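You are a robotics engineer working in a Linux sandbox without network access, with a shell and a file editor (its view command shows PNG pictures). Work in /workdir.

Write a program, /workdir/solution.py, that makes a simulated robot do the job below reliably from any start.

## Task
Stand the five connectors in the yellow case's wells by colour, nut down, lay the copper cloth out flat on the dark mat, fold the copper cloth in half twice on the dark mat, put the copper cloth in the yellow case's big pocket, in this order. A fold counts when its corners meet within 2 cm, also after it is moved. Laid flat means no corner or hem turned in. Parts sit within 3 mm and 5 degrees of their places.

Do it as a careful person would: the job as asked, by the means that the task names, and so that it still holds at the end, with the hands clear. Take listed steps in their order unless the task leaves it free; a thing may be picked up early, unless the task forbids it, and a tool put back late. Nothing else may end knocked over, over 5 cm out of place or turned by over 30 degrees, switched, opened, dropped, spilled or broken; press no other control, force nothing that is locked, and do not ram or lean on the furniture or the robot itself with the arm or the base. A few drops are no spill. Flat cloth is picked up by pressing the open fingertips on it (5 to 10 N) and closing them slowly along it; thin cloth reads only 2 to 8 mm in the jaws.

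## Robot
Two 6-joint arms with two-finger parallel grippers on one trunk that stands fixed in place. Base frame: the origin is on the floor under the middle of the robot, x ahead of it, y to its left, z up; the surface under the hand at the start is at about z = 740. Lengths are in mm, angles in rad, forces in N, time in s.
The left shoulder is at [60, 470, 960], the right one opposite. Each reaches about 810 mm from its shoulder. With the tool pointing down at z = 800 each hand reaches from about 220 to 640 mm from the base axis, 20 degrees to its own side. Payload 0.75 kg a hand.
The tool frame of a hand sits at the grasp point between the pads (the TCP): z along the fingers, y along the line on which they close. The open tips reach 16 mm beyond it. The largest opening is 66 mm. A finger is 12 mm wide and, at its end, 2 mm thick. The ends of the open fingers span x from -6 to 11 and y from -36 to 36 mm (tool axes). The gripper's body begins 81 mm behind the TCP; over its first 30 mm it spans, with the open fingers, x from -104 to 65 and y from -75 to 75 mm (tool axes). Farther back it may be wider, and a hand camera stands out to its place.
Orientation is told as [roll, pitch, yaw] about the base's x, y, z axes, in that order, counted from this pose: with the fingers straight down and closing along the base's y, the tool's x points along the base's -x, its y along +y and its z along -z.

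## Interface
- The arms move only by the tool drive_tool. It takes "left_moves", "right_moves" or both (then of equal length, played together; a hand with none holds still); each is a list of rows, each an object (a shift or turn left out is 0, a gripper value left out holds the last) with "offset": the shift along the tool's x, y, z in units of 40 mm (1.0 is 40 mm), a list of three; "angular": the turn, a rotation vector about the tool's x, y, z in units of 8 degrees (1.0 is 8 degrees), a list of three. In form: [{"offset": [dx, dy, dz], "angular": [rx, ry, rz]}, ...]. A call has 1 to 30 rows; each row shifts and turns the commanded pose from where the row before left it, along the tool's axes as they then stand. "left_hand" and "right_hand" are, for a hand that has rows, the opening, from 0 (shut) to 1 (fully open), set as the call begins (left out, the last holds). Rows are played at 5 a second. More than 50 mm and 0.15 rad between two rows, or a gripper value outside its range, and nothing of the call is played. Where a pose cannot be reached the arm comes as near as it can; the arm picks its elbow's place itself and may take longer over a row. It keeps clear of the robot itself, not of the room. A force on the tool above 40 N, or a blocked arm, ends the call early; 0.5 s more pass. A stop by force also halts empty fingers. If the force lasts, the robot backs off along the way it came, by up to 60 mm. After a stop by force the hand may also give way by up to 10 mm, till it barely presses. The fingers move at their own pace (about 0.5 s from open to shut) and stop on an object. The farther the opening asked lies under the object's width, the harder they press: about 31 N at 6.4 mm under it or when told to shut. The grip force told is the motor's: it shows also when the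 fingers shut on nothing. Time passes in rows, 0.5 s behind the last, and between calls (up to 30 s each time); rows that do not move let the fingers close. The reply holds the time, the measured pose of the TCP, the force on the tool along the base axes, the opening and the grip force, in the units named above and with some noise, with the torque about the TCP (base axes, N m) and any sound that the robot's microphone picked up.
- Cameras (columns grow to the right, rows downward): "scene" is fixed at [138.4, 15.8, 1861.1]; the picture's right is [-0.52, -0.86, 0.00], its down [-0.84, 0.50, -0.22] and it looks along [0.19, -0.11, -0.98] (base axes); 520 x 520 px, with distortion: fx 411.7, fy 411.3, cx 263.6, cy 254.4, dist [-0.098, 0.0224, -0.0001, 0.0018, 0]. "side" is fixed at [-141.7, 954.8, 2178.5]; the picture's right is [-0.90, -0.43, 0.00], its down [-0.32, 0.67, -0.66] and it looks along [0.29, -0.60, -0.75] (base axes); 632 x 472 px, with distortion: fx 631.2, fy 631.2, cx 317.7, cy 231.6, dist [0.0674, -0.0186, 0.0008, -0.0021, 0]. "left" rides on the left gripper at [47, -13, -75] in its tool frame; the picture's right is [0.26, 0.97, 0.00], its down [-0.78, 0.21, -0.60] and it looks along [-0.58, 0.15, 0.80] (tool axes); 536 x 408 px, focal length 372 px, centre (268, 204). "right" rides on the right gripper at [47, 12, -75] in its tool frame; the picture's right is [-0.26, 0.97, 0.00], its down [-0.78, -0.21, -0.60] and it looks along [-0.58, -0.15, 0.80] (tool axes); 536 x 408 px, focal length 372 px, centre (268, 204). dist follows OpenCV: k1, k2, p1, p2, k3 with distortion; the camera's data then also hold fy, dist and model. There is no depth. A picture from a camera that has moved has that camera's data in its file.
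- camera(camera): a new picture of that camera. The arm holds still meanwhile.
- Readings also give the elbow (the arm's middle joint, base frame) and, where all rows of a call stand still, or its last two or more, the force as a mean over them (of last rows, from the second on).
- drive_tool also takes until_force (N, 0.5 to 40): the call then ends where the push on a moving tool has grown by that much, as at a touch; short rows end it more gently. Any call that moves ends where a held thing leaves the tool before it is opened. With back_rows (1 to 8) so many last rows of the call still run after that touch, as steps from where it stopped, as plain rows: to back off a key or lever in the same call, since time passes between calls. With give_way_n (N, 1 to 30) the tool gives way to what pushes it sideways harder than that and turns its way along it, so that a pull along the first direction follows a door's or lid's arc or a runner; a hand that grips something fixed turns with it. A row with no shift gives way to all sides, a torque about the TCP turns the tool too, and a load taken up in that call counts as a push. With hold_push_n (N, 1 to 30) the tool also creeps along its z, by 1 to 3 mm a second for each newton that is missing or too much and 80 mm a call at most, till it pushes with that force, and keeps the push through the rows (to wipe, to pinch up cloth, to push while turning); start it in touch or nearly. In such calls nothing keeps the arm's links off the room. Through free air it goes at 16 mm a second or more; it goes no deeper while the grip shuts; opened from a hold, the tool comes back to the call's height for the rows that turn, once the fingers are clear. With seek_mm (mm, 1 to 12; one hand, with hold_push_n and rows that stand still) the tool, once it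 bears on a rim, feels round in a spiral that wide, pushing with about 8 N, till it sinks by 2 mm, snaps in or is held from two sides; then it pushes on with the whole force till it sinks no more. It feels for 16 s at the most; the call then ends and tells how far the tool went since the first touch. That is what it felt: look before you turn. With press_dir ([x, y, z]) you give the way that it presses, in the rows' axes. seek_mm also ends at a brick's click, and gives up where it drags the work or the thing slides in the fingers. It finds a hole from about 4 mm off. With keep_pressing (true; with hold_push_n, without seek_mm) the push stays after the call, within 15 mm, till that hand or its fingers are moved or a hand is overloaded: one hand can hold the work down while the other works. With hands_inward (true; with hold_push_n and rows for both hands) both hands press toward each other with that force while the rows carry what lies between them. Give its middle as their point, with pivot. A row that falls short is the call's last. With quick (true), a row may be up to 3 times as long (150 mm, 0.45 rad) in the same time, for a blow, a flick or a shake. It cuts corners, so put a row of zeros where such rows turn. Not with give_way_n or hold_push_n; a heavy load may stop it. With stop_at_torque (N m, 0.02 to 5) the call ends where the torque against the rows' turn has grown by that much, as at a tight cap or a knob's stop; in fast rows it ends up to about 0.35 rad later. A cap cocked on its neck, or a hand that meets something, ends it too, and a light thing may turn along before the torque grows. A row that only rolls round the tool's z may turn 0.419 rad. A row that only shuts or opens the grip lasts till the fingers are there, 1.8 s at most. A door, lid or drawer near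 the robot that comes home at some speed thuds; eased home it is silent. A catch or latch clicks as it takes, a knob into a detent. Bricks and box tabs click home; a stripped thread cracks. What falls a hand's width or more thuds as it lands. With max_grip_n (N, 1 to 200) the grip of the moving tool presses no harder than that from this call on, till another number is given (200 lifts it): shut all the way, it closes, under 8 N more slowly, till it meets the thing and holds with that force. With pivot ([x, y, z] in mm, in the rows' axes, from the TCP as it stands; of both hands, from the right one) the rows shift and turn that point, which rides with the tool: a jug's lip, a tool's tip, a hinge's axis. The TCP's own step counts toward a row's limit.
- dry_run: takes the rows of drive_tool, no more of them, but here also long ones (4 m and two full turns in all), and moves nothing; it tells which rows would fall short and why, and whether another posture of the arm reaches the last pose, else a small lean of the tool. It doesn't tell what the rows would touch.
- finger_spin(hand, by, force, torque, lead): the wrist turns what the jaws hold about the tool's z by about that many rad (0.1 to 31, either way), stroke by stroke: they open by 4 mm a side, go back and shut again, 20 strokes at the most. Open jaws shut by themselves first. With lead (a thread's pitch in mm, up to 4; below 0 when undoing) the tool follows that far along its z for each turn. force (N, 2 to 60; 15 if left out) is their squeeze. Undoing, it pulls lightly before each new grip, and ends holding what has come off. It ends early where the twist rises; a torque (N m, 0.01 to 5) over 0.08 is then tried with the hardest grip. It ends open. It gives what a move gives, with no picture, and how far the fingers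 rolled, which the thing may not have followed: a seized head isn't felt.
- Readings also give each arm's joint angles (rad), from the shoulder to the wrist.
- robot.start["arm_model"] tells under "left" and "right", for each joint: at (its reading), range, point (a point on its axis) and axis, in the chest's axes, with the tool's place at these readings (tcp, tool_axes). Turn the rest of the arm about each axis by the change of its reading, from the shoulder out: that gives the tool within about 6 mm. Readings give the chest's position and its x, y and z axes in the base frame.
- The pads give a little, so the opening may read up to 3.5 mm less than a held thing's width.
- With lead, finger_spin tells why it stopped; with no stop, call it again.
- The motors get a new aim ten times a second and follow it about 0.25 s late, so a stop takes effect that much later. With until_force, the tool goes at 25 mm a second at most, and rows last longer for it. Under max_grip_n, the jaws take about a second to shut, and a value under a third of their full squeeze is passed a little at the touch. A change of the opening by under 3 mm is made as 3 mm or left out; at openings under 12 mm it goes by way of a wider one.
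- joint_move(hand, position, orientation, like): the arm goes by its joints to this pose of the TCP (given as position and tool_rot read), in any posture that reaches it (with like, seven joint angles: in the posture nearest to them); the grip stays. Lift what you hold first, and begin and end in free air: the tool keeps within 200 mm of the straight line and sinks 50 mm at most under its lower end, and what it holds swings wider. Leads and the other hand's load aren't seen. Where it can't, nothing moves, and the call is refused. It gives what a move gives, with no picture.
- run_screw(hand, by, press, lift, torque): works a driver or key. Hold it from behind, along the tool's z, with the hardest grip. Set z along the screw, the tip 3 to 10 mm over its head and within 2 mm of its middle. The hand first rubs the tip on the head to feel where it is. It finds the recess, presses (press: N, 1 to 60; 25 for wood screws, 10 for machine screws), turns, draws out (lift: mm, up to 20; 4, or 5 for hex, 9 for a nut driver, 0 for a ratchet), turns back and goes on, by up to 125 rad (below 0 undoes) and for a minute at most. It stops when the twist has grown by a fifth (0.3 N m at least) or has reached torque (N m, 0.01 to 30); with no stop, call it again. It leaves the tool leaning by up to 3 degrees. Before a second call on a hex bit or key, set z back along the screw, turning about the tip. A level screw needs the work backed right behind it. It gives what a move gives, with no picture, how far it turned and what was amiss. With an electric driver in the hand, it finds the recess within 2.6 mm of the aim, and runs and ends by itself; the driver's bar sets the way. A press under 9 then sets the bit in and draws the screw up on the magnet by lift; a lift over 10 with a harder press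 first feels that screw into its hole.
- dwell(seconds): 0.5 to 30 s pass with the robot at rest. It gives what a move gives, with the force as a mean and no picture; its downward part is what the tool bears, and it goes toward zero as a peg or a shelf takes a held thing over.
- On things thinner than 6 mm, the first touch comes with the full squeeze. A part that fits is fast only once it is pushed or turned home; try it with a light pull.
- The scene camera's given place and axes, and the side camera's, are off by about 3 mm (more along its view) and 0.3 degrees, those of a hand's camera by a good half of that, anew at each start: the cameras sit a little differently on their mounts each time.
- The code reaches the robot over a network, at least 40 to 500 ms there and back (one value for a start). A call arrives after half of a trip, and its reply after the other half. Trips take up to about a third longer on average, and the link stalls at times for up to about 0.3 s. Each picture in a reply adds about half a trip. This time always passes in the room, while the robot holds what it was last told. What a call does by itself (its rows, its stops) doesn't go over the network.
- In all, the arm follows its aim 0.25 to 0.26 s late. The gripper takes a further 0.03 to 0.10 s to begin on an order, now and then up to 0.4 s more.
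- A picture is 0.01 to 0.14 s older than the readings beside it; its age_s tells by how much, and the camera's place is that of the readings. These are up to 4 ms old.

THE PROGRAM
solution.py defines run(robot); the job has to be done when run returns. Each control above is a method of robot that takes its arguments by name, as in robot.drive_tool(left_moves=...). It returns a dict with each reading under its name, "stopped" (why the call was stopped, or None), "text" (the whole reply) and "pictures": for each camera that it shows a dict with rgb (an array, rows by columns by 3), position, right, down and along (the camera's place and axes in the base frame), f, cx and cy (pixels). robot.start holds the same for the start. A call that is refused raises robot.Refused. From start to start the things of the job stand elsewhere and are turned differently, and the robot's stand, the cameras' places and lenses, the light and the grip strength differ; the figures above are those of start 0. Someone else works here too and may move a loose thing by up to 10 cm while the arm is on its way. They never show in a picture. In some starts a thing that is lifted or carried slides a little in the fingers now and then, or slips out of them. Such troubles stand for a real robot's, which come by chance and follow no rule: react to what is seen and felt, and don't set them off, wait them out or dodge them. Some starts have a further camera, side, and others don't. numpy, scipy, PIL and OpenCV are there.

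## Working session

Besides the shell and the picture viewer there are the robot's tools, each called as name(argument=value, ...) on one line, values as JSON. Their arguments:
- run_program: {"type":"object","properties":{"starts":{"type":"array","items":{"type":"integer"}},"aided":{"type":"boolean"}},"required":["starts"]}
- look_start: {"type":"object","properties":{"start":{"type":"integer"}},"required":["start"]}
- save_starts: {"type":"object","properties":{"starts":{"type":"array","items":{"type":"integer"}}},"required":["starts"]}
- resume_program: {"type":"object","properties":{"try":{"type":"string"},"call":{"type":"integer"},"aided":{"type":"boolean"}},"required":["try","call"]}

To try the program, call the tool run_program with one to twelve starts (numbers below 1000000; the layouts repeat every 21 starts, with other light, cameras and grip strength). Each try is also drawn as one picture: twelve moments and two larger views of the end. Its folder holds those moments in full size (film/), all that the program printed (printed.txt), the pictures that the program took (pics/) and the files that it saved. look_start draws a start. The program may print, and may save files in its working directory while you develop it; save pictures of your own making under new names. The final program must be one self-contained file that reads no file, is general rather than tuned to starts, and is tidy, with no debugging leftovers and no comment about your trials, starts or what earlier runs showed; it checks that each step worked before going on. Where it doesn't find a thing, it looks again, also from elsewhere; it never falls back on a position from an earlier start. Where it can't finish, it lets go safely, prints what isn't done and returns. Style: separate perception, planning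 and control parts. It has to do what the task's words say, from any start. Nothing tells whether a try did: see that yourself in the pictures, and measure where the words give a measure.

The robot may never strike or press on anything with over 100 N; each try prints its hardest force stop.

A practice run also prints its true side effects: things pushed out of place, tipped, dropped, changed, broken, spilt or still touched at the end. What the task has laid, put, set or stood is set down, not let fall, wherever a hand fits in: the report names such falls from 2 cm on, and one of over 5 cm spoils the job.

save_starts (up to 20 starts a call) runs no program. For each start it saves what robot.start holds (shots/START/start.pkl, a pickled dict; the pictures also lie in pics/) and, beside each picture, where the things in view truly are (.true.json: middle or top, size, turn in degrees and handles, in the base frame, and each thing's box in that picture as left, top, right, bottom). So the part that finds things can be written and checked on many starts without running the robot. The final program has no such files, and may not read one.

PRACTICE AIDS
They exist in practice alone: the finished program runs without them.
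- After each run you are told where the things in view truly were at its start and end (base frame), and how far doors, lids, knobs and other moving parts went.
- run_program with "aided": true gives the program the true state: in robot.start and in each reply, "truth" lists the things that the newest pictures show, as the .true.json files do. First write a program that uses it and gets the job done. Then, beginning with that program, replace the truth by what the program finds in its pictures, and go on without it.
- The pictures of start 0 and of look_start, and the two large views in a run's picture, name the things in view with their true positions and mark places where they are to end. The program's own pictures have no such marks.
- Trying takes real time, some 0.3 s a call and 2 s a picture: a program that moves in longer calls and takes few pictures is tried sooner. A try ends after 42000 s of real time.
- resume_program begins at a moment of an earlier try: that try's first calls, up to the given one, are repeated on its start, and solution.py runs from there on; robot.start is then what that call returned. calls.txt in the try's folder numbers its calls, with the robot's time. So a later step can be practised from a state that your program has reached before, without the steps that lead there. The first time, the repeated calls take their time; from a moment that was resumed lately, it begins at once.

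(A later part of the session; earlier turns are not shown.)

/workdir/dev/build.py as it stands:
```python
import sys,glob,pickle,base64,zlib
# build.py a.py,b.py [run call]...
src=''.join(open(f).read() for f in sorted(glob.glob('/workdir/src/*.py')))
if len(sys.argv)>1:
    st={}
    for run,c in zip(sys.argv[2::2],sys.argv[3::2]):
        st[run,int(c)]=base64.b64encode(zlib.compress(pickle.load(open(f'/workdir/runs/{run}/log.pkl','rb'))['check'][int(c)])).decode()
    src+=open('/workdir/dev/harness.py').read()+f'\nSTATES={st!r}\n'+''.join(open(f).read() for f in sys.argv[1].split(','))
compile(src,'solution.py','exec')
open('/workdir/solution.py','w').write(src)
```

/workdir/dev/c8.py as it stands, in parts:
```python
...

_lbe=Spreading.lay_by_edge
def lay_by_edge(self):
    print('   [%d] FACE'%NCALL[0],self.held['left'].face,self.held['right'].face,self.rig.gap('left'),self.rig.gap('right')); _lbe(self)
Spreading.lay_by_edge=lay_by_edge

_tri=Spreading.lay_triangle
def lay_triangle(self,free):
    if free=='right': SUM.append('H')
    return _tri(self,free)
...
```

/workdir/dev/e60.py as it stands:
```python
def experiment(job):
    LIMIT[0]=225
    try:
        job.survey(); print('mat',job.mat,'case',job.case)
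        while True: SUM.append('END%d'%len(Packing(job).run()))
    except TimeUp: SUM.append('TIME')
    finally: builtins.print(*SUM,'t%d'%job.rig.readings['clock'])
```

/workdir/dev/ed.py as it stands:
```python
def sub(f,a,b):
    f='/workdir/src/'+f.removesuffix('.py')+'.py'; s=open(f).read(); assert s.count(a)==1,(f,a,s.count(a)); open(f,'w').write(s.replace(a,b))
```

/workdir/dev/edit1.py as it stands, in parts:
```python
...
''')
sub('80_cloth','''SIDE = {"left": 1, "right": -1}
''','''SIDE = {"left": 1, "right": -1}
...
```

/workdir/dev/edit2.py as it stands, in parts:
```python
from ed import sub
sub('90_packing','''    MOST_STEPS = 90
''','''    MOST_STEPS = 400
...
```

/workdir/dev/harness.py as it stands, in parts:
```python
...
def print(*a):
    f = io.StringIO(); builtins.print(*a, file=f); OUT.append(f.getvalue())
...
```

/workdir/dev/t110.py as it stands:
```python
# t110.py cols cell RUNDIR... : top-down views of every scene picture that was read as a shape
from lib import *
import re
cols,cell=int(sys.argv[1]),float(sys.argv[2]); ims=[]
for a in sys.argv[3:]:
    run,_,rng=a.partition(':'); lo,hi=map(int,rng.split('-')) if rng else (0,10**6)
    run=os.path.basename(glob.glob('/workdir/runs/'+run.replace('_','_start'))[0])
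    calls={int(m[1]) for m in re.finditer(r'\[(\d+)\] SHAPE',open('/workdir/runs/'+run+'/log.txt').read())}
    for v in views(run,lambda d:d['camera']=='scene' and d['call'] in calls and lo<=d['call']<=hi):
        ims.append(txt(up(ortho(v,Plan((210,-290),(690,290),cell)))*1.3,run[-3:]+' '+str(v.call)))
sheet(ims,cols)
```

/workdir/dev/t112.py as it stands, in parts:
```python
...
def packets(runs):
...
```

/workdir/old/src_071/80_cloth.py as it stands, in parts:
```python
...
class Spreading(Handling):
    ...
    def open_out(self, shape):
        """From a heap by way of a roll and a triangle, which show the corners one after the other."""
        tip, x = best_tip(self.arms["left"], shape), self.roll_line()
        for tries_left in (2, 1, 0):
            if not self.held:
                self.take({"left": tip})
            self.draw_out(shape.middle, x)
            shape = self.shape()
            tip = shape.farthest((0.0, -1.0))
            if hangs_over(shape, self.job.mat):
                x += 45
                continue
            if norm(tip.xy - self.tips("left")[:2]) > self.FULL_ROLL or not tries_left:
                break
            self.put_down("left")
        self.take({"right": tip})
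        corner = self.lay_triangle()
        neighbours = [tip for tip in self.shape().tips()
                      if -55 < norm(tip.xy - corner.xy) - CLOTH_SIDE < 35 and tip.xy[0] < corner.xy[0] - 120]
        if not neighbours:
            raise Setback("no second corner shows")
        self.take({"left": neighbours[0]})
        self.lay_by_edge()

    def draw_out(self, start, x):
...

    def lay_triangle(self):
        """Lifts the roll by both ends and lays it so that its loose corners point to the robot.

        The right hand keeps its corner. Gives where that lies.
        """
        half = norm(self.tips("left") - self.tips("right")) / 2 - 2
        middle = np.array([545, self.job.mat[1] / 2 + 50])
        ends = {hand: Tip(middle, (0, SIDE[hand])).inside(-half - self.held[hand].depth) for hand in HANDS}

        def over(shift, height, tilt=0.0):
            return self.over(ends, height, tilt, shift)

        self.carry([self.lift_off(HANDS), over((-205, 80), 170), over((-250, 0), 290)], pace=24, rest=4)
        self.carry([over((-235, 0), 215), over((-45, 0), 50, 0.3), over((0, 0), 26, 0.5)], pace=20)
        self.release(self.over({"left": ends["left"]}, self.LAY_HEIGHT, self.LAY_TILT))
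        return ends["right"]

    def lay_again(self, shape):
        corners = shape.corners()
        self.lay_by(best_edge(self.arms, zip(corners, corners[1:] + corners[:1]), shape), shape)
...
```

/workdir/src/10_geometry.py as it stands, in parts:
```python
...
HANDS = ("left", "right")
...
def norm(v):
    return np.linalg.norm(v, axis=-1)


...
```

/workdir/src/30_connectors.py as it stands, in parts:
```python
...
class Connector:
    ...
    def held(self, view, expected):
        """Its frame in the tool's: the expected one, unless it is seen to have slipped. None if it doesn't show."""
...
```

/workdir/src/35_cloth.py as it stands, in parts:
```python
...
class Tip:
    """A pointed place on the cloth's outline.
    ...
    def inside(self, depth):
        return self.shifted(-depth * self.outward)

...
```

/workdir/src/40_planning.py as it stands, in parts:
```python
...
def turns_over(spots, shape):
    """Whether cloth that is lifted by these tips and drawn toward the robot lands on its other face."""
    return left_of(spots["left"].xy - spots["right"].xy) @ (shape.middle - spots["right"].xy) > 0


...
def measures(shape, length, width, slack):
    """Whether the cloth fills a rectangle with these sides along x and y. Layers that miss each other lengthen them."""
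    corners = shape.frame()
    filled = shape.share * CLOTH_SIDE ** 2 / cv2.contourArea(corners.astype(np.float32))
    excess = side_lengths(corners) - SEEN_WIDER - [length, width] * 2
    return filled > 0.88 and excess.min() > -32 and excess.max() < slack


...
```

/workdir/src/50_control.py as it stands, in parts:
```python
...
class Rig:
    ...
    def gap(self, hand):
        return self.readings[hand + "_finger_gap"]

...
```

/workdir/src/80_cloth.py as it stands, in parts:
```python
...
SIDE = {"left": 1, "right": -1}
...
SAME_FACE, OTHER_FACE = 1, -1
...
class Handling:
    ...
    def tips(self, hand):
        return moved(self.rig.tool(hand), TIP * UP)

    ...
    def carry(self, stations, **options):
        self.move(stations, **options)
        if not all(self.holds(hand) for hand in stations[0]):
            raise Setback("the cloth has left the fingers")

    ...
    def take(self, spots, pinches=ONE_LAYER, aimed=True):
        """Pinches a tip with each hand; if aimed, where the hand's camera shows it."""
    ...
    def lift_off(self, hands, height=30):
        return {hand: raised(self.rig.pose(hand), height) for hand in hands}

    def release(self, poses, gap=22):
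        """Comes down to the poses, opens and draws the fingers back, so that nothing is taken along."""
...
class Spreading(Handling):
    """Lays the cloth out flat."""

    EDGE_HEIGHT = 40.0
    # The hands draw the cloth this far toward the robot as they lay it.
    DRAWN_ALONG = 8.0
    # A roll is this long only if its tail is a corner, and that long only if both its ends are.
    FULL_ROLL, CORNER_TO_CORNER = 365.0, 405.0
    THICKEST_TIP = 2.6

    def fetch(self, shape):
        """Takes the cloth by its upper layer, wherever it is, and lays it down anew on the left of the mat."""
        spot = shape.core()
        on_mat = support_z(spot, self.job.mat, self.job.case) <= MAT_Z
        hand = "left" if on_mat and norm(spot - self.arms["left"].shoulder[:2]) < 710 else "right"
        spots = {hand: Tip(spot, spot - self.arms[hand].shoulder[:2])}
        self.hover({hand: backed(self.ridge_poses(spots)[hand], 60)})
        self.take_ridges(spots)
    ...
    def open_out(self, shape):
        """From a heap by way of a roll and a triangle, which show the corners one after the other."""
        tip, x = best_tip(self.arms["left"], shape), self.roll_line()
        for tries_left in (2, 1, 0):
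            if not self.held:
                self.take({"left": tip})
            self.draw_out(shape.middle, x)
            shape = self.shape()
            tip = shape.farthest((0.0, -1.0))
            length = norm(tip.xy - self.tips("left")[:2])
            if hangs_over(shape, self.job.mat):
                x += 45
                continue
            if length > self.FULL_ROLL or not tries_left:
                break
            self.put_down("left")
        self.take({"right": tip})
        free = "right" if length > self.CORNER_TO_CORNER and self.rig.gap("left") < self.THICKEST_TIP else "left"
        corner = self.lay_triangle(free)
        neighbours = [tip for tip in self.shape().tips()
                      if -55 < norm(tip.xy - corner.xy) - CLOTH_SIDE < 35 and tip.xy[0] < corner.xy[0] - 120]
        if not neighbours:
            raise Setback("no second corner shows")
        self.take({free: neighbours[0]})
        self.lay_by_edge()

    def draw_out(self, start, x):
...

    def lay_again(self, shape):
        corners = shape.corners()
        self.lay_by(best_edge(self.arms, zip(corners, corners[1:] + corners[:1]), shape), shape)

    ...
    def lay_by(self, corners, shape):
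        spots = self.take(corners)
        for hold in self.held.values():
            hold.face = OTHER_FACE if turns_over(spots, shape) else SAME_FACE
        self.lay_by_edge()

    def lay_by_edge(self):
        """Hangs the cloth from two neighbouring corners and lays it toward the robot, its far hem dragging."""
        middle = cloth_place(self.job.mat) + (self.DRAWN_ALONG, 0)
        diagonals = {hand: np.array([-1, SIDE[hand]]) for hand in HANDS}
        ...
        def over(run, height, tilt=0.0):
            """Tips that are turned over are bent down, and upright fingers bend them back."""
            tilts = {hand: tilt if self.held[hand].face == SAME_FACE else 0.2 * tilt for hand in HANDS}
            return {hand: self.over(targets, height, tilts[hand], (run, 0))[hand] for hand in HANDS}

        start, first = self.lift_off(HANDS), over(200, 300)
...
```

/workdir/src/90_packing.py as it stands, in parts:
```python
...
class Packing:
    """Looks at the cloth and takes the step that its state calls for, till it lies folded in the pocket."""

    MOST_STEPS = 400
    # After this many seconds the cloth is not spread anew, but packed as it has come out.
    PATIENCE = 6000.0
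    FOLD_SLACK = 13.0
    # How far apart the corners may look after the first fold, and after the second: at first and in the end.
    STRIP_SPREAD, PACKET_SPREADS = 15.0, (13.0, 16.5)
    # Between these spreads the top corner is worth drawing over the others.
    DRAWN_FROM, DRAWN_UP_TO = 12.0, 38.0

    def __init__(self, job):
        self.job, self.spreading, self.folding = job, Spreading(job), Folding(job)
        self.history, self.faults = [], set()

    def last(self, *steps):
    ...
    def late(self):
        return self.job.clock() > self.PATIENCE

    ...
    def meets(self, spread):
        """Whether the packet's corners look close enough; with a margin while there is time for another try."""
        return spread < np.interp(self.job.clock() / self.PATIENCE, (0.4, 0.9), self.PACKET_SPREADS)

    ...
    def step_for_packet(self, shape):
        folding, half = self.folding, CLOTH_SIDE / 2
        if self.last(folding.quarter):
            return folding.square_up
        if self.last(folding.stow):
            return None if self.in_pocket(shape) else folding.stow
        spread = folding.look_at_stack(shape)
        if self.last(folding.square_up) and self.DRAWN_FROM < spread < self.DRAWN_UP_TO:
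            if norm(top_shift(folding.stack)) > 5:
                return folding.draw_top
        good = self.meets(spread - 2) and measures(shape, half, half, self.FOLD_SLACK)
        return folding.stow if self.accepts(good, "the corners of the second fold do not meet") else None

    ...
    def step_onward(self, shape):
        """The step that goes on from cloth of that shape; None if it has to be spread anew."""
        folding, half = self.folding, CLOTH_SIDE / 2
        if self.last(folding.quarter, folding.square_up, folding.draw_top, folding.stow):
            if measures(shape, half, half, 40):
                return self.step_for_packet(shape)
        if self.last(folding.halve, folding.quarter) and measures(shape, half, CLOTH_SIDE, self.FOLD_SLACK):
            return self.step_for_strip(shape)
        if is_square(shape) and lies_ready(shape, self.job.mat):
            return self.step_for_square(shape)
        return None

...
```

```bash
cd /workdir/dev; cat > p76.py <<'E'
from ed import sub
sub('80_cloth','''    # A roll is this long only if its tail is a corner, and that long only if both its ends are.
    FULL_ROLL, CORNER_TO_CORNER = 365.0, 405.0
    THICKEST_TIP = 2.6
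''','''    # A roll is this long only if its tail is a corner.
    FULL_ROLL = 365.0
''')
sub('80_cloth','''            length = norm(tip.xy - self.tips("left")[:2])
            if hangs''','''            if hangs''')
sub('80_cloth','if length > self.FULL_ROLL or','if norm(tip.xy - self.tips("left")[:2]) > self.FULL_ROLL or')
sub('80_cloth','''        free = "right" if length > self.CORNER_TO_CORNER and self.rig.gap("left") < self.THICKEST_TIP else "left"
        corner = self.lay_triangle(free)
''','''        corner = self.lay_triangle()
''')
sub('80_cloth','tip.xy[0] < corner.xy[0] - 120]','tip.xy[0] > corner.xy[0] + 120]')
sub('80_cloth','''        self.take({free: neighbours[0]})
        self.lay_by_edge()
''','''        self.take({"left": neighbours[0]})
        self.lay_by_edge(OTHER_FACE)
''')
s=open('../src/80_cloth.py').read()
a=s.index('    def lay_triangle'); b=s.index('    def lay_again')
s=s[:a]+'''    def lay_triangle(self):
        """Lifts the roll by both ends and lays it so that its loose corners point away from the robot.

        The right hand keeps its corner. Gives where that lies.
        """
        half = norm(self.tips("left") - self.tips("right")) / 2 - 2
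        middle = np.array([305, self.job.mat[1] / 2 + 80])
        ends = {hand: Tip(middle, (0, SIDE[hand])).inside(-half - self.held[hand].depth) for hand in HANDS}

        def over(shift, height, tilt=0.0):
            return self.over(ends, height, tilt, shift)

        self.carry([self.lift_off(HANDS), over((45, 60), 170), over((120, 20), 290), over((250, 0), 290)],
                   pace=24, rest=4)
        self.carry([over((235, 0), 215), over((45, 0), 50, 0.2), over((0, 0), 26, 0.3)], pace=20)
        self.release(self.over({"left": ends["left"]}, self.LAY_HEIGHT, self.LAY_TILT))
        return ends["right"]

'''+s[b:]
open('../src/80_cloth.py','w').write(s)
sub('80_cloth','''        spots = self.take(corners)
        for hold in self.held.values():
            hold.face = OTHER_FACE if turns_over(spots, shape) else SAME_FACE
        self.lay_by_edge()

    def lay_by_edge(self):
        """Hangs the cloth from two neighbouring corners and lays it toward the robot, its far hem dragging."""
''','''        self.lay_by_edge(OTHER_FACE if turns_over(self.take(corners), shape) else SAME_FACE)

    def lay_by_edge(self, face):
        """Hangs the cloth from two neighbouring corners and lays it toward the robot, its far hem dragging."""
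        for hold in self.held.values():
            hold.face = face
''')
sub('80_cloth','''            tilts = {hand: tilt if self.held[hand].face == SAME_FACE else 0.2 * tilt for hand in HANDS}
            return {hand: self.over(targets, height, tilts[hand], (run, 0))[hand] for hand in HANDS}
''','''            return self.over(targets, height, tilt if face == SAME_FACE else 0.2 * tilt, (run, 0))
''')
# packing
sub('90_packing','''    # After this many seconds the cloth is not spread anew, but packed as it has come out.
    PATIENCE = 6000.0
    FOLD_SLACK = 13.0
''','''    # After this many seconds the cloth is not spread anew, but packed as it has come out.
    PATIENCE = 10000.0
    # How much too long the sides may be: after the first fold, just after the second, and once it is squared up.
    STRIP_SLACK, ROUGH_SLACK, PACKET_SLACK = 13.0, 22.0, 9.5
''')
sub('90_packing','''            return folding.square_up
''','''            return folding.square_up if measures(shape, half, half, self.ROUGH_SLACK) or self.late() else None
''')
sub('90_packing','self.meets(spread - 2) and measures(shape, half, half, self.FOLD_SLACK)','self.meets(spread) and measures(shape, half, half, self.PACKET_SLACK)')
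sub('90_packing','CLOTH_SIDE, self.FOLD_SLACK','CLOTH_SIDE, self.STRIP_SLACK')
s=open('c8.py').read(); s=s[:s.index('\n_lbe=')]+'''
_lbe=Spreading.lay_by_edge
def lay_by_edge(self,face):
    print('   [%d] FACE'%NCALL[0],face,self.rig.gap('left'),self.rig.gap('right')); _lbe(self,face)
Spreading.lay_by_edge=lay_by_edge
'''
open('c8.py','w').write(s)
E
PYTHONPATH=. python3 p76.py; python3 t112.py 062 064 070 071 >/dev/null; python3 - <<'E'
import sys; sys.path.insert(0,'/workdir/dev')
from t112 import *
R=packets(['059','060','061','062','064','070','071'])
for a,b in zip(R,R[1:]):
    if a['step']=='QUARTER' and a['run']==b['run'] and b['step']=='SQUARE_UP' and 'S' in a: print(a['run'][4:],'%2d'%(a['S'].max()-165),'%2.0f -> %2.0f'%(a['true'],b['true']),end=' | ')
E
sed -i 's/LIMIT\[0\]=225/LIMIT[0]=235/' e60.py; python3 build.py c7.py,c8.py,e60.py
```

```text
start72 19 29 -> 47 | start73  7 22 -> 72 | start74  9 19 -> 74 | start76 16 20 -> 37 | start77  4 18 -> 19 | start79  5 26 -> 68 | start80  4 29 -> 23 | start82  7 27 -> 28 | start83  6 24 -> 10 | start84 26 35 -> 39 | start85  1 23 -> 21 | start86  6 22 -> 17 | start87 11 26 -> 18 | start89  7 17 -> 20 | start90  5 21 -> 18 | start92  5 22 -> 21 | start93 34 36 -> 35 | start94 13 25 -> 22 | start95 12 45 -> 63 | start109  5 27 -> 32 | start110  5 13 -> 12 | start111  2 15 -> 29 | start112 21 28 -> 26 | start113  5 33 -> 25 | start114  5 23 -> 37 | start115  3 24 -> 18 | start116  9 19 -> 19 | start118 10 17 -> 14 | start119 12 21 -> 21 | start128  5 12 ->  8 | start130 27 46 -> 37 | start145  6 17 -> 24 | start146 10 23 -> 19 | start147  9 25 -> 20 | start148 34 52 -> 56 | start150 29 53 -> 49 | start153 25 58 -> 48 | start154 15 32 -> 31 | start156 10 26 -> 32 | start158 16 32 -> 22 | start164 12 23 -> 27 | start165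  6 24 -> 23 | start167 17 22 -> 28 | 
```

run_program(starts=[194,195,196,197], aided=true)

```text
start 194: the program ran to its end; ended at 272 s after 148 calls; force stops 0; side effects: none; picture: runs/076_start194/film.png
truly, at the start (base frame, mm): red attenuator middle [241.0, -361.0, 768.0], turned -16.0 degrees; orange attenuator middle [259.0, -409.0, 768.0], turned -100.0 degrees; blue attenuator middle [241.0, -274.0, 768.0], turned -85.0 degrees; white finned load middle [241.0, -494.0, 769.0], turned 85.0 degrees; green stub aerial middle [238.0, -315.0, 780.0], turned -85.0 degrees; copper cloth middle [439.0, 307.0, 761.0], its own corners [[519.0, 359.0, 741.0], [435.0, 323.0, 741.0], [351.0, 230.0, 741.0], [489.0, 298.0, 741.0]], 19% lying open; dark mat top [430.0, -30.0, 742.0], turned -90.0 degrees; yellow case's big pocket top [465.0, -375.0, 744.0], turned -90.0 degrees; yellow case middle [435.0, -375.0, 757.0], turned -90.0 degrees; leaflet middle [751.0, -135.0, 873.0], turned -89.0 degrees
truly, at the end (base frame, mm): red attenuator middle [241.0, -361.0, 768.0], turned -16.0 degrees; orange attenuator middle [259.0, -409.0, 768.0], turned -100.0 degrees; blue attenuator middle [241.0, -274.0, 768.0], turned -85.0 degrees; white finned load middle [241.0, -494.0, 769.0], turned 85.0 degrees; green stub aerial middle [238.0, -315.0, 780.0], turned -85.0 degrees; copper cloth middle [436.0, -22.0, 743.0], its own corners [[591.0, -190.0, 748.0], [594.0, 118.0, 750.0], [277.0, 146.0, 743.0], [275.0, -175.0, 745.0]], 100% lying open; dark mat top [430.0, -30.0, 742.0], turned -90.0 degrees; yellow case's big pocket top [465.0, -375.0, 744.0], turned -90.0 degrees; yellow case middle [435.0, -375.0, 757.0], turned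 -90.0 degrees; leaflet middle [751.0, -135.0, 873.0], turned -89.0 degrees
19 O D 55 S 42 L 84 A L 100 TIME t271

start 195: the program ran to its end; ended at 275 s after 147 calls; force stops 0; side effects: none; picture: runs/076_start195/film.png
truly, at the start (base frame, mm): red attenuator middle [363.0, -630.0, 768.0], turned 31.0 degrees; orange attenuator middle [332.0, -526.0, 768.0], turned -166.0 degrees; blue attenuator middle [253.0, -270.0, 768.0], turned -111.0 degrees; white finned load middle [235.0, -417.0, 769.0], turned 37.0 degrees; green stub aerial middle [257.0, -331.0, 780.0], turned -91.0 degrees; copper cloth middle [365.0, 285.0, 761.0], its own corners [[471.0, 327.0, 760.0], [373.0, 290.0, 741.0], [246.0, 245.0, 741.0], [435.0, 310.0, 766.0]], 21% lying open; dark mat top [430.0, -30.0, 742.0], turned -90.0 degrees; yellow case's big pocket top [465.0, -375.0, 744.0], turned -90.0 degrees; yellow case middle [435.0, -375.0, 757.0], turned -90.0 degrees
truly, at the end (base frame, mm): red attenuator middle [363.0, -630.0, 768.0], turned 31.0 degrees; orange attenuator middle [332.0, -526.0, 768.0], turned -166.0 degrees; blue attenuator middle [253.0, -270.0, 768.0], turned -111.0 degrees; white finned load middle [235.0, -417.0, 769.0], turned 37.0 degrees; green stub aerial middle [257.0, -331.0, 780.0], turned -91.0 degrees; copper cloth middle [433.0, -15.0, 743.0], its own corners [[597.0, -175.0, 743.0], [591.0, 136.0, 743.0], [271.0, 141.0, 755.0], [284.0, -163.0, 757.0]], 100% lying open; dark mat top [430.0, -30.0, 742.0], turned -90.0 degrees; yellow case's big pocket top [465.0, -375.0, 744.0], turned -90.0 degrees; yellow case middle [435.0, -375.0, 757.0], turned -90.0 degrees
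21 O D 42 S 50 L 98 A L 100 TIME t274

start 196: the program ran to its end; ended at 244 s after 163 calls; force stops 0; side effects: shield cloth is still touched; picture: runs/076_start196/film.png
truly, at the start (base frame, mm): red attenuator middle [284.0, -481.0, 768.0], turned 99.0 degrees; orange attenuator middle [291.0, -554.0, 768.0], turned 72.0 degrees; blue attenuator middle [291.0, -317.0, 768.0], turned 33.0 degrees; white finned load middle [342.0, -613.0, 769.0], turned 69.0 degrees; green stub aerial middle [286.0, -374.0, 780.0], turned -111.0 degrees; copper cloth middle [446.0, 298.0, 762.0], its own corners [[521.0, 363.0, 744.0], [442.0, 302.0, 741.0], [377.0, 201.0, 741.0], [519.0, 336.0, 742.0]], 19% lying open; dark mat top [480.0, -80.0, 742.0], turned -90.0 degrees; yellow case's big pocket top [515.0, -425.0, 744.0], turned -90.0 degrees; yellow case middle [485.0, -425.0, 757.0], turned -90.0 degrees
truly, at the end (base frame, mm): red attenuator middle [284.0, -481.0, 768.0], turned 99.0 degrees; orange attenuator middle [291.0, -554.0, 768.0], turned 72.0 degrees; blue attenuator middle [291.0, -317.0, 768.0], turned 33.0 degrees; white finned load middle [342.0, -613.0, 769.0], turned 69.0 degrees; green stub aerial middle [286.0, -374.0, 780.0], turned -111.0 degrees; copper cloth middle [427.0, -28.0, 744.0], its own corners [[284.0, -208.0, 745.0], [283.0, 82.0, 770.0], [538.0, 119.0, 745.0], [581.0, -145.0, 743.0]], 92% lying open; dark mat top [480.0, -80.0, 742.0], turned -90.0 degrees; yellow case's big pocket top [515.0, -425.0, 744.0], turned -90.0 degrees; leaflet middle [838.0, -221.0, 873.0], turned -89.0 degrees; yellow case middle [485.0, -425.0, 757.0], turned -90.0 degrees
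19 O D 49 S 52 L 95 A TIME t243

start 197: the program ran to its end; ended at 280 s after 144 calls; force stops 0; side effects: none; picture: runs/076_start197/film.png
truly, at the start (base frame, mm): red attenuator middle [316.0, -553.0, 768.0], turned 145.0 degrees; orange attenuator middle [228.0, -382.0, 768.0], turned -102.0 degrees; blue attenuator middle [251.0, -270.0, 768.0], turned -72.0 degrees; white finned load middle [248.0, -507.0, 769.0], turned -63.0 degrees; green stub aerial middle [252.0, -315.0, 780.0], turned -121.0 degrees; copper cloth middle [384.0, 288.0, 761.0], its own corners [[430.0, 375.0, 753.0], [382.0, 299.0, 741.0], [318.0, 186.0, 741.0], [440.0, 306.0, 748.0]], 20% lying open; dark mat top [430.0, -30.0, 742.0], turned -90.0 degrees; yellow case's big pocket top [465.0, -375.0, 744.0], turned -90.0 degrees; yellow case middle [435.0, -375.0, 757.0], turned -90.0 degrees
truly, at the end (base frame, mm): red attenuator middle [316.0, -553.0, 768.0], turned 145.0 degrees; orange attenuator middle [228.0, -382.0, 768.0], turned -102.0 degrees; blue attenuator middle [251.0, -270.0, 768.0], turned -72.0 degrees; white finned load middle [248.0, -507.0, 769.0], turned -63.0 degrees; green stub aerial middle [252.0, -315.0, 780.0], turned -121.0 degrees; copper cloth middle [424.0, -17.0, 744.0], its own corners [[591.0, -179.0, 743.0], [578.0, 136.0, 743.0], [263.0, 137.0, 758.0], [275.0, -164.0, 753.0]], 98% lying open; dark mat top [430.0, -30.0, 742.0], turned -90.0 degrees; yellow case's big pocket top [465.0, -375.0, 744.0], turned -90.0 degrees; yellow case middle [435.0, -375.0, 757.0], turned -90.0 degrees; leaflet middle [770.0, -148.0, 873.0], turned -103.0 degrees
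20 O D 41 S 38 L 88 A L 98 TIME t279
```

```bash
cd /workdir/dev; for r in 194 195 196 197; do echo == $r; grep -v 'text:' ../runs/076_start$r/log.txt | sed -n '/LAY_TRIANGLE/,$p' | grep -E 'SHAPE|gaps|FACE|touch|frame|located' | cut -c1-170 | head -14; done; python3 t110.py 4 1.3 076_194 076_195 076_196 076_197
```

```text
== 194
[84] SHAPE 0.385/0.42 true [[324,-130,769],[495,56,744],[300,280,761],[370,5,743]]
   located l[0,-1] rise 0
   [97] touch 38 l miss[0,-1,0] at[480,53] yaw -92 lean 2
   [100] gaps [2.9] at ['[463,54,0][-1,-1]'] [[323,-130,771],[466,56,746],[301,281,761],[370,5,743]]
   [100] FACE -1 2.9 1.9
[111] SHAPE 0.854/0.84 true [[284,-175,743],[263,107,752],[575,133,748],[525,-181,747]]
      frame [[278,-162],[528,-180],[584,141],[243,123]] [251,325,341,287] ['Tip([262,105],137,f25)', 'Tip([570,131],36,f16)', 'Tip([322,-155],-89,f10)']
   located l[1,-2] rise 3 r[-2,-2] rise 4
   [127] touch 38 l miss[0,-1,0] at[568,118] yaw -47 lean 7 r miss[1,2,-2] at[516,-170] yaw 36 lean 2
   [130] gaps [2.6, 1.9] at ['[557,107,2][4,-6]', '[506,-156,-2][0,2]'] [[284,-175,743],[264,107,752],[558,110,761],[499,-164,760]]
   [130] FACE -1 2.6 1.9
[141] SHAPE 1.019/1.0 true [[591,-190,748],[594,118,750],[277,146,743],[275,-175,745]]
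      frame [[269,-177],[592,-190],[599,132],[274,146]] [324,322,326,324] ['Tip([588,122],43,f15)']
== 195
[84] SHAPE 0.488/0.5 true [[297,-113,774],[561,54,750],[276,181,743],[486,129,743]]
   located l[-15,4] rise 4
   [97] touch 38 l miss[1,-1,2] at[537,53] yaw -94 lean 24
   [100] gaps [2.6] at ['[520,54,5][-2,-25]'] [[296,-113,776],[522,52,742],[277,181,741],[486,128,743]]
   [100] FACE -1 2.6 1.8
[111] SHAPE 1.022/0.98 true [[274,-165,745],[279,134,762],[581,178,743],[594,-139,743]]
      frame [[271,-167],[596,-142],[587,176],[259,160]] [326,319,329,327] ['Tip([274,141],129,f24)', 'Tip([581,171],42,f8)']
   located l[-3,2] rise 0 r[2,5] rise 0
   [126] touch 38 l miss[-1,-1,2] at[573,164] yaw -47 lean 2 r miss[2,3,0] at[591,-123] yaw 37 lean 12
   [129] gaps [2.6, 1.8] at ['[560,153,2][0,-3]', '[581,-110,1][9,9]'] [[274,-165,744],[280,134,762],[561,155,744],[574,-115,748]]
   [129] FACE -1 2.6 1.8
[140] SHAPE 1.045/1.0 true [[597,-175,743],[591,136,743],[271,141,755],[284,-163,757]]
      frame [[271,-180],[600,-180],[594,149],[264,146]] [329,328,330,326] ['Tip([280,-167],-127,f16)', 'Tip([586,135],57,f16)']
== 196
[83] SHAPE 0.484/0.52 true [[296,-136,776],[551,40,743],[278,171,744],[486,105,743]]
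   located l[-2,1] rise 0
   [95] touch 38 l miss[2,-1,3] at[542,36] yaw -92 lean 40
   [98] gaps [1.9] at ['[526,35,8][-1,-40]'] [[295,-136,777],[524,37,744],[279,173,745],[486,104,743]]
   [98] FACE -1 1.9 1.2
[109] SHAPE 0.980/0.95 true [[284,-209,745],[285,78,770],[564,156,741],[603,-164,743]]
      frame [[277,-214],[611,-162],[569,154],[279,115]] [337,319,292,328] ['Tip([296,112],170,f16)', 'Tip([285,-206],-134,f11)']
   located l[0,3] rise 0 r[-1,1] rise 0
   [124] touch 38 l miss[1,1,1] at[563,143] yaw -34 lean 4 r miss[3,1,0] at[602,-150] yaw 48 lean 10
   [127] gaps [0.0, 1.9] at ['[554,132,1][2,-3]', '[591,-140,1][7,9]'] [[284,-209,745],[284,79,770],[562,155,741],[582,-146,743]]
   located l[-3,0] rise 0
   [141] touch 46 l miss[0,-1,2] at[556,139] yaw -34 lean 4
   [144] gaps [0.0] at ['[544,124,2][2,-3]'] [[284,-209,745],[284,79,770],[556,149,741],[582,-146,743]]
   located l[1,2] rise 0
== 197
[82] SHAPE 0.372/0.38 true [[299,-123,780],[488,66,743],[270,237,768],[435,-11,743]]
   located l[-7,3] rise 12
   [94] touch 38 l miss[-1,0,1] at[486,52] yaw -103 lean 9
   [97] gaps [1.7] at ['[472,55,3][-3,-9]'] [[298,-122,782],[473,71,752],[270,237,768],[435,-12,743]]
   [97] FACE -1 1.7 1.7
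[108] SHAPE 0.908/0.88 true [[284,-194,763],[268,87,754],[573,140,743],[559,-180,743]]
      frame [[276,-161],[573,-183],[589,149],[263,113]] [297,332,328,275] ['Tip([275,100],132,f17)', 'Tip([578,138],44,f15)', 'Tip([564,-176],-36,f11)', 'Tip([283,-146],-
   located l[-2,-2] rise 0 r[-1,1] rise 0
   [123] touch 38 l miss[1,-1,2] at[575,125] yaw -45 lean 9 r miss[-1,-1,-2] at[555,-170] yaw 39 lean 2
   [126] gaps [1.9, 1.9] at ['[563,115,4][6,-8]', '[545,-157,-1][-1,1]'] [[287,-192,765],[269,87,754],[554,120,743],[542,-158,747]]
   [126] FACE -1 1.9 1.9
[137] SHAPE 1.014/0.98 true [[591,-179,743],[578,136,743],[263,137,758],[275,-164,753]]
      frame [[270,-177],[599,-180],[587,145],[267,140]] [329,325,320,317] ['Tip([280,-168],-135,f13)', 'Tip([580,138],48,f9)']
```

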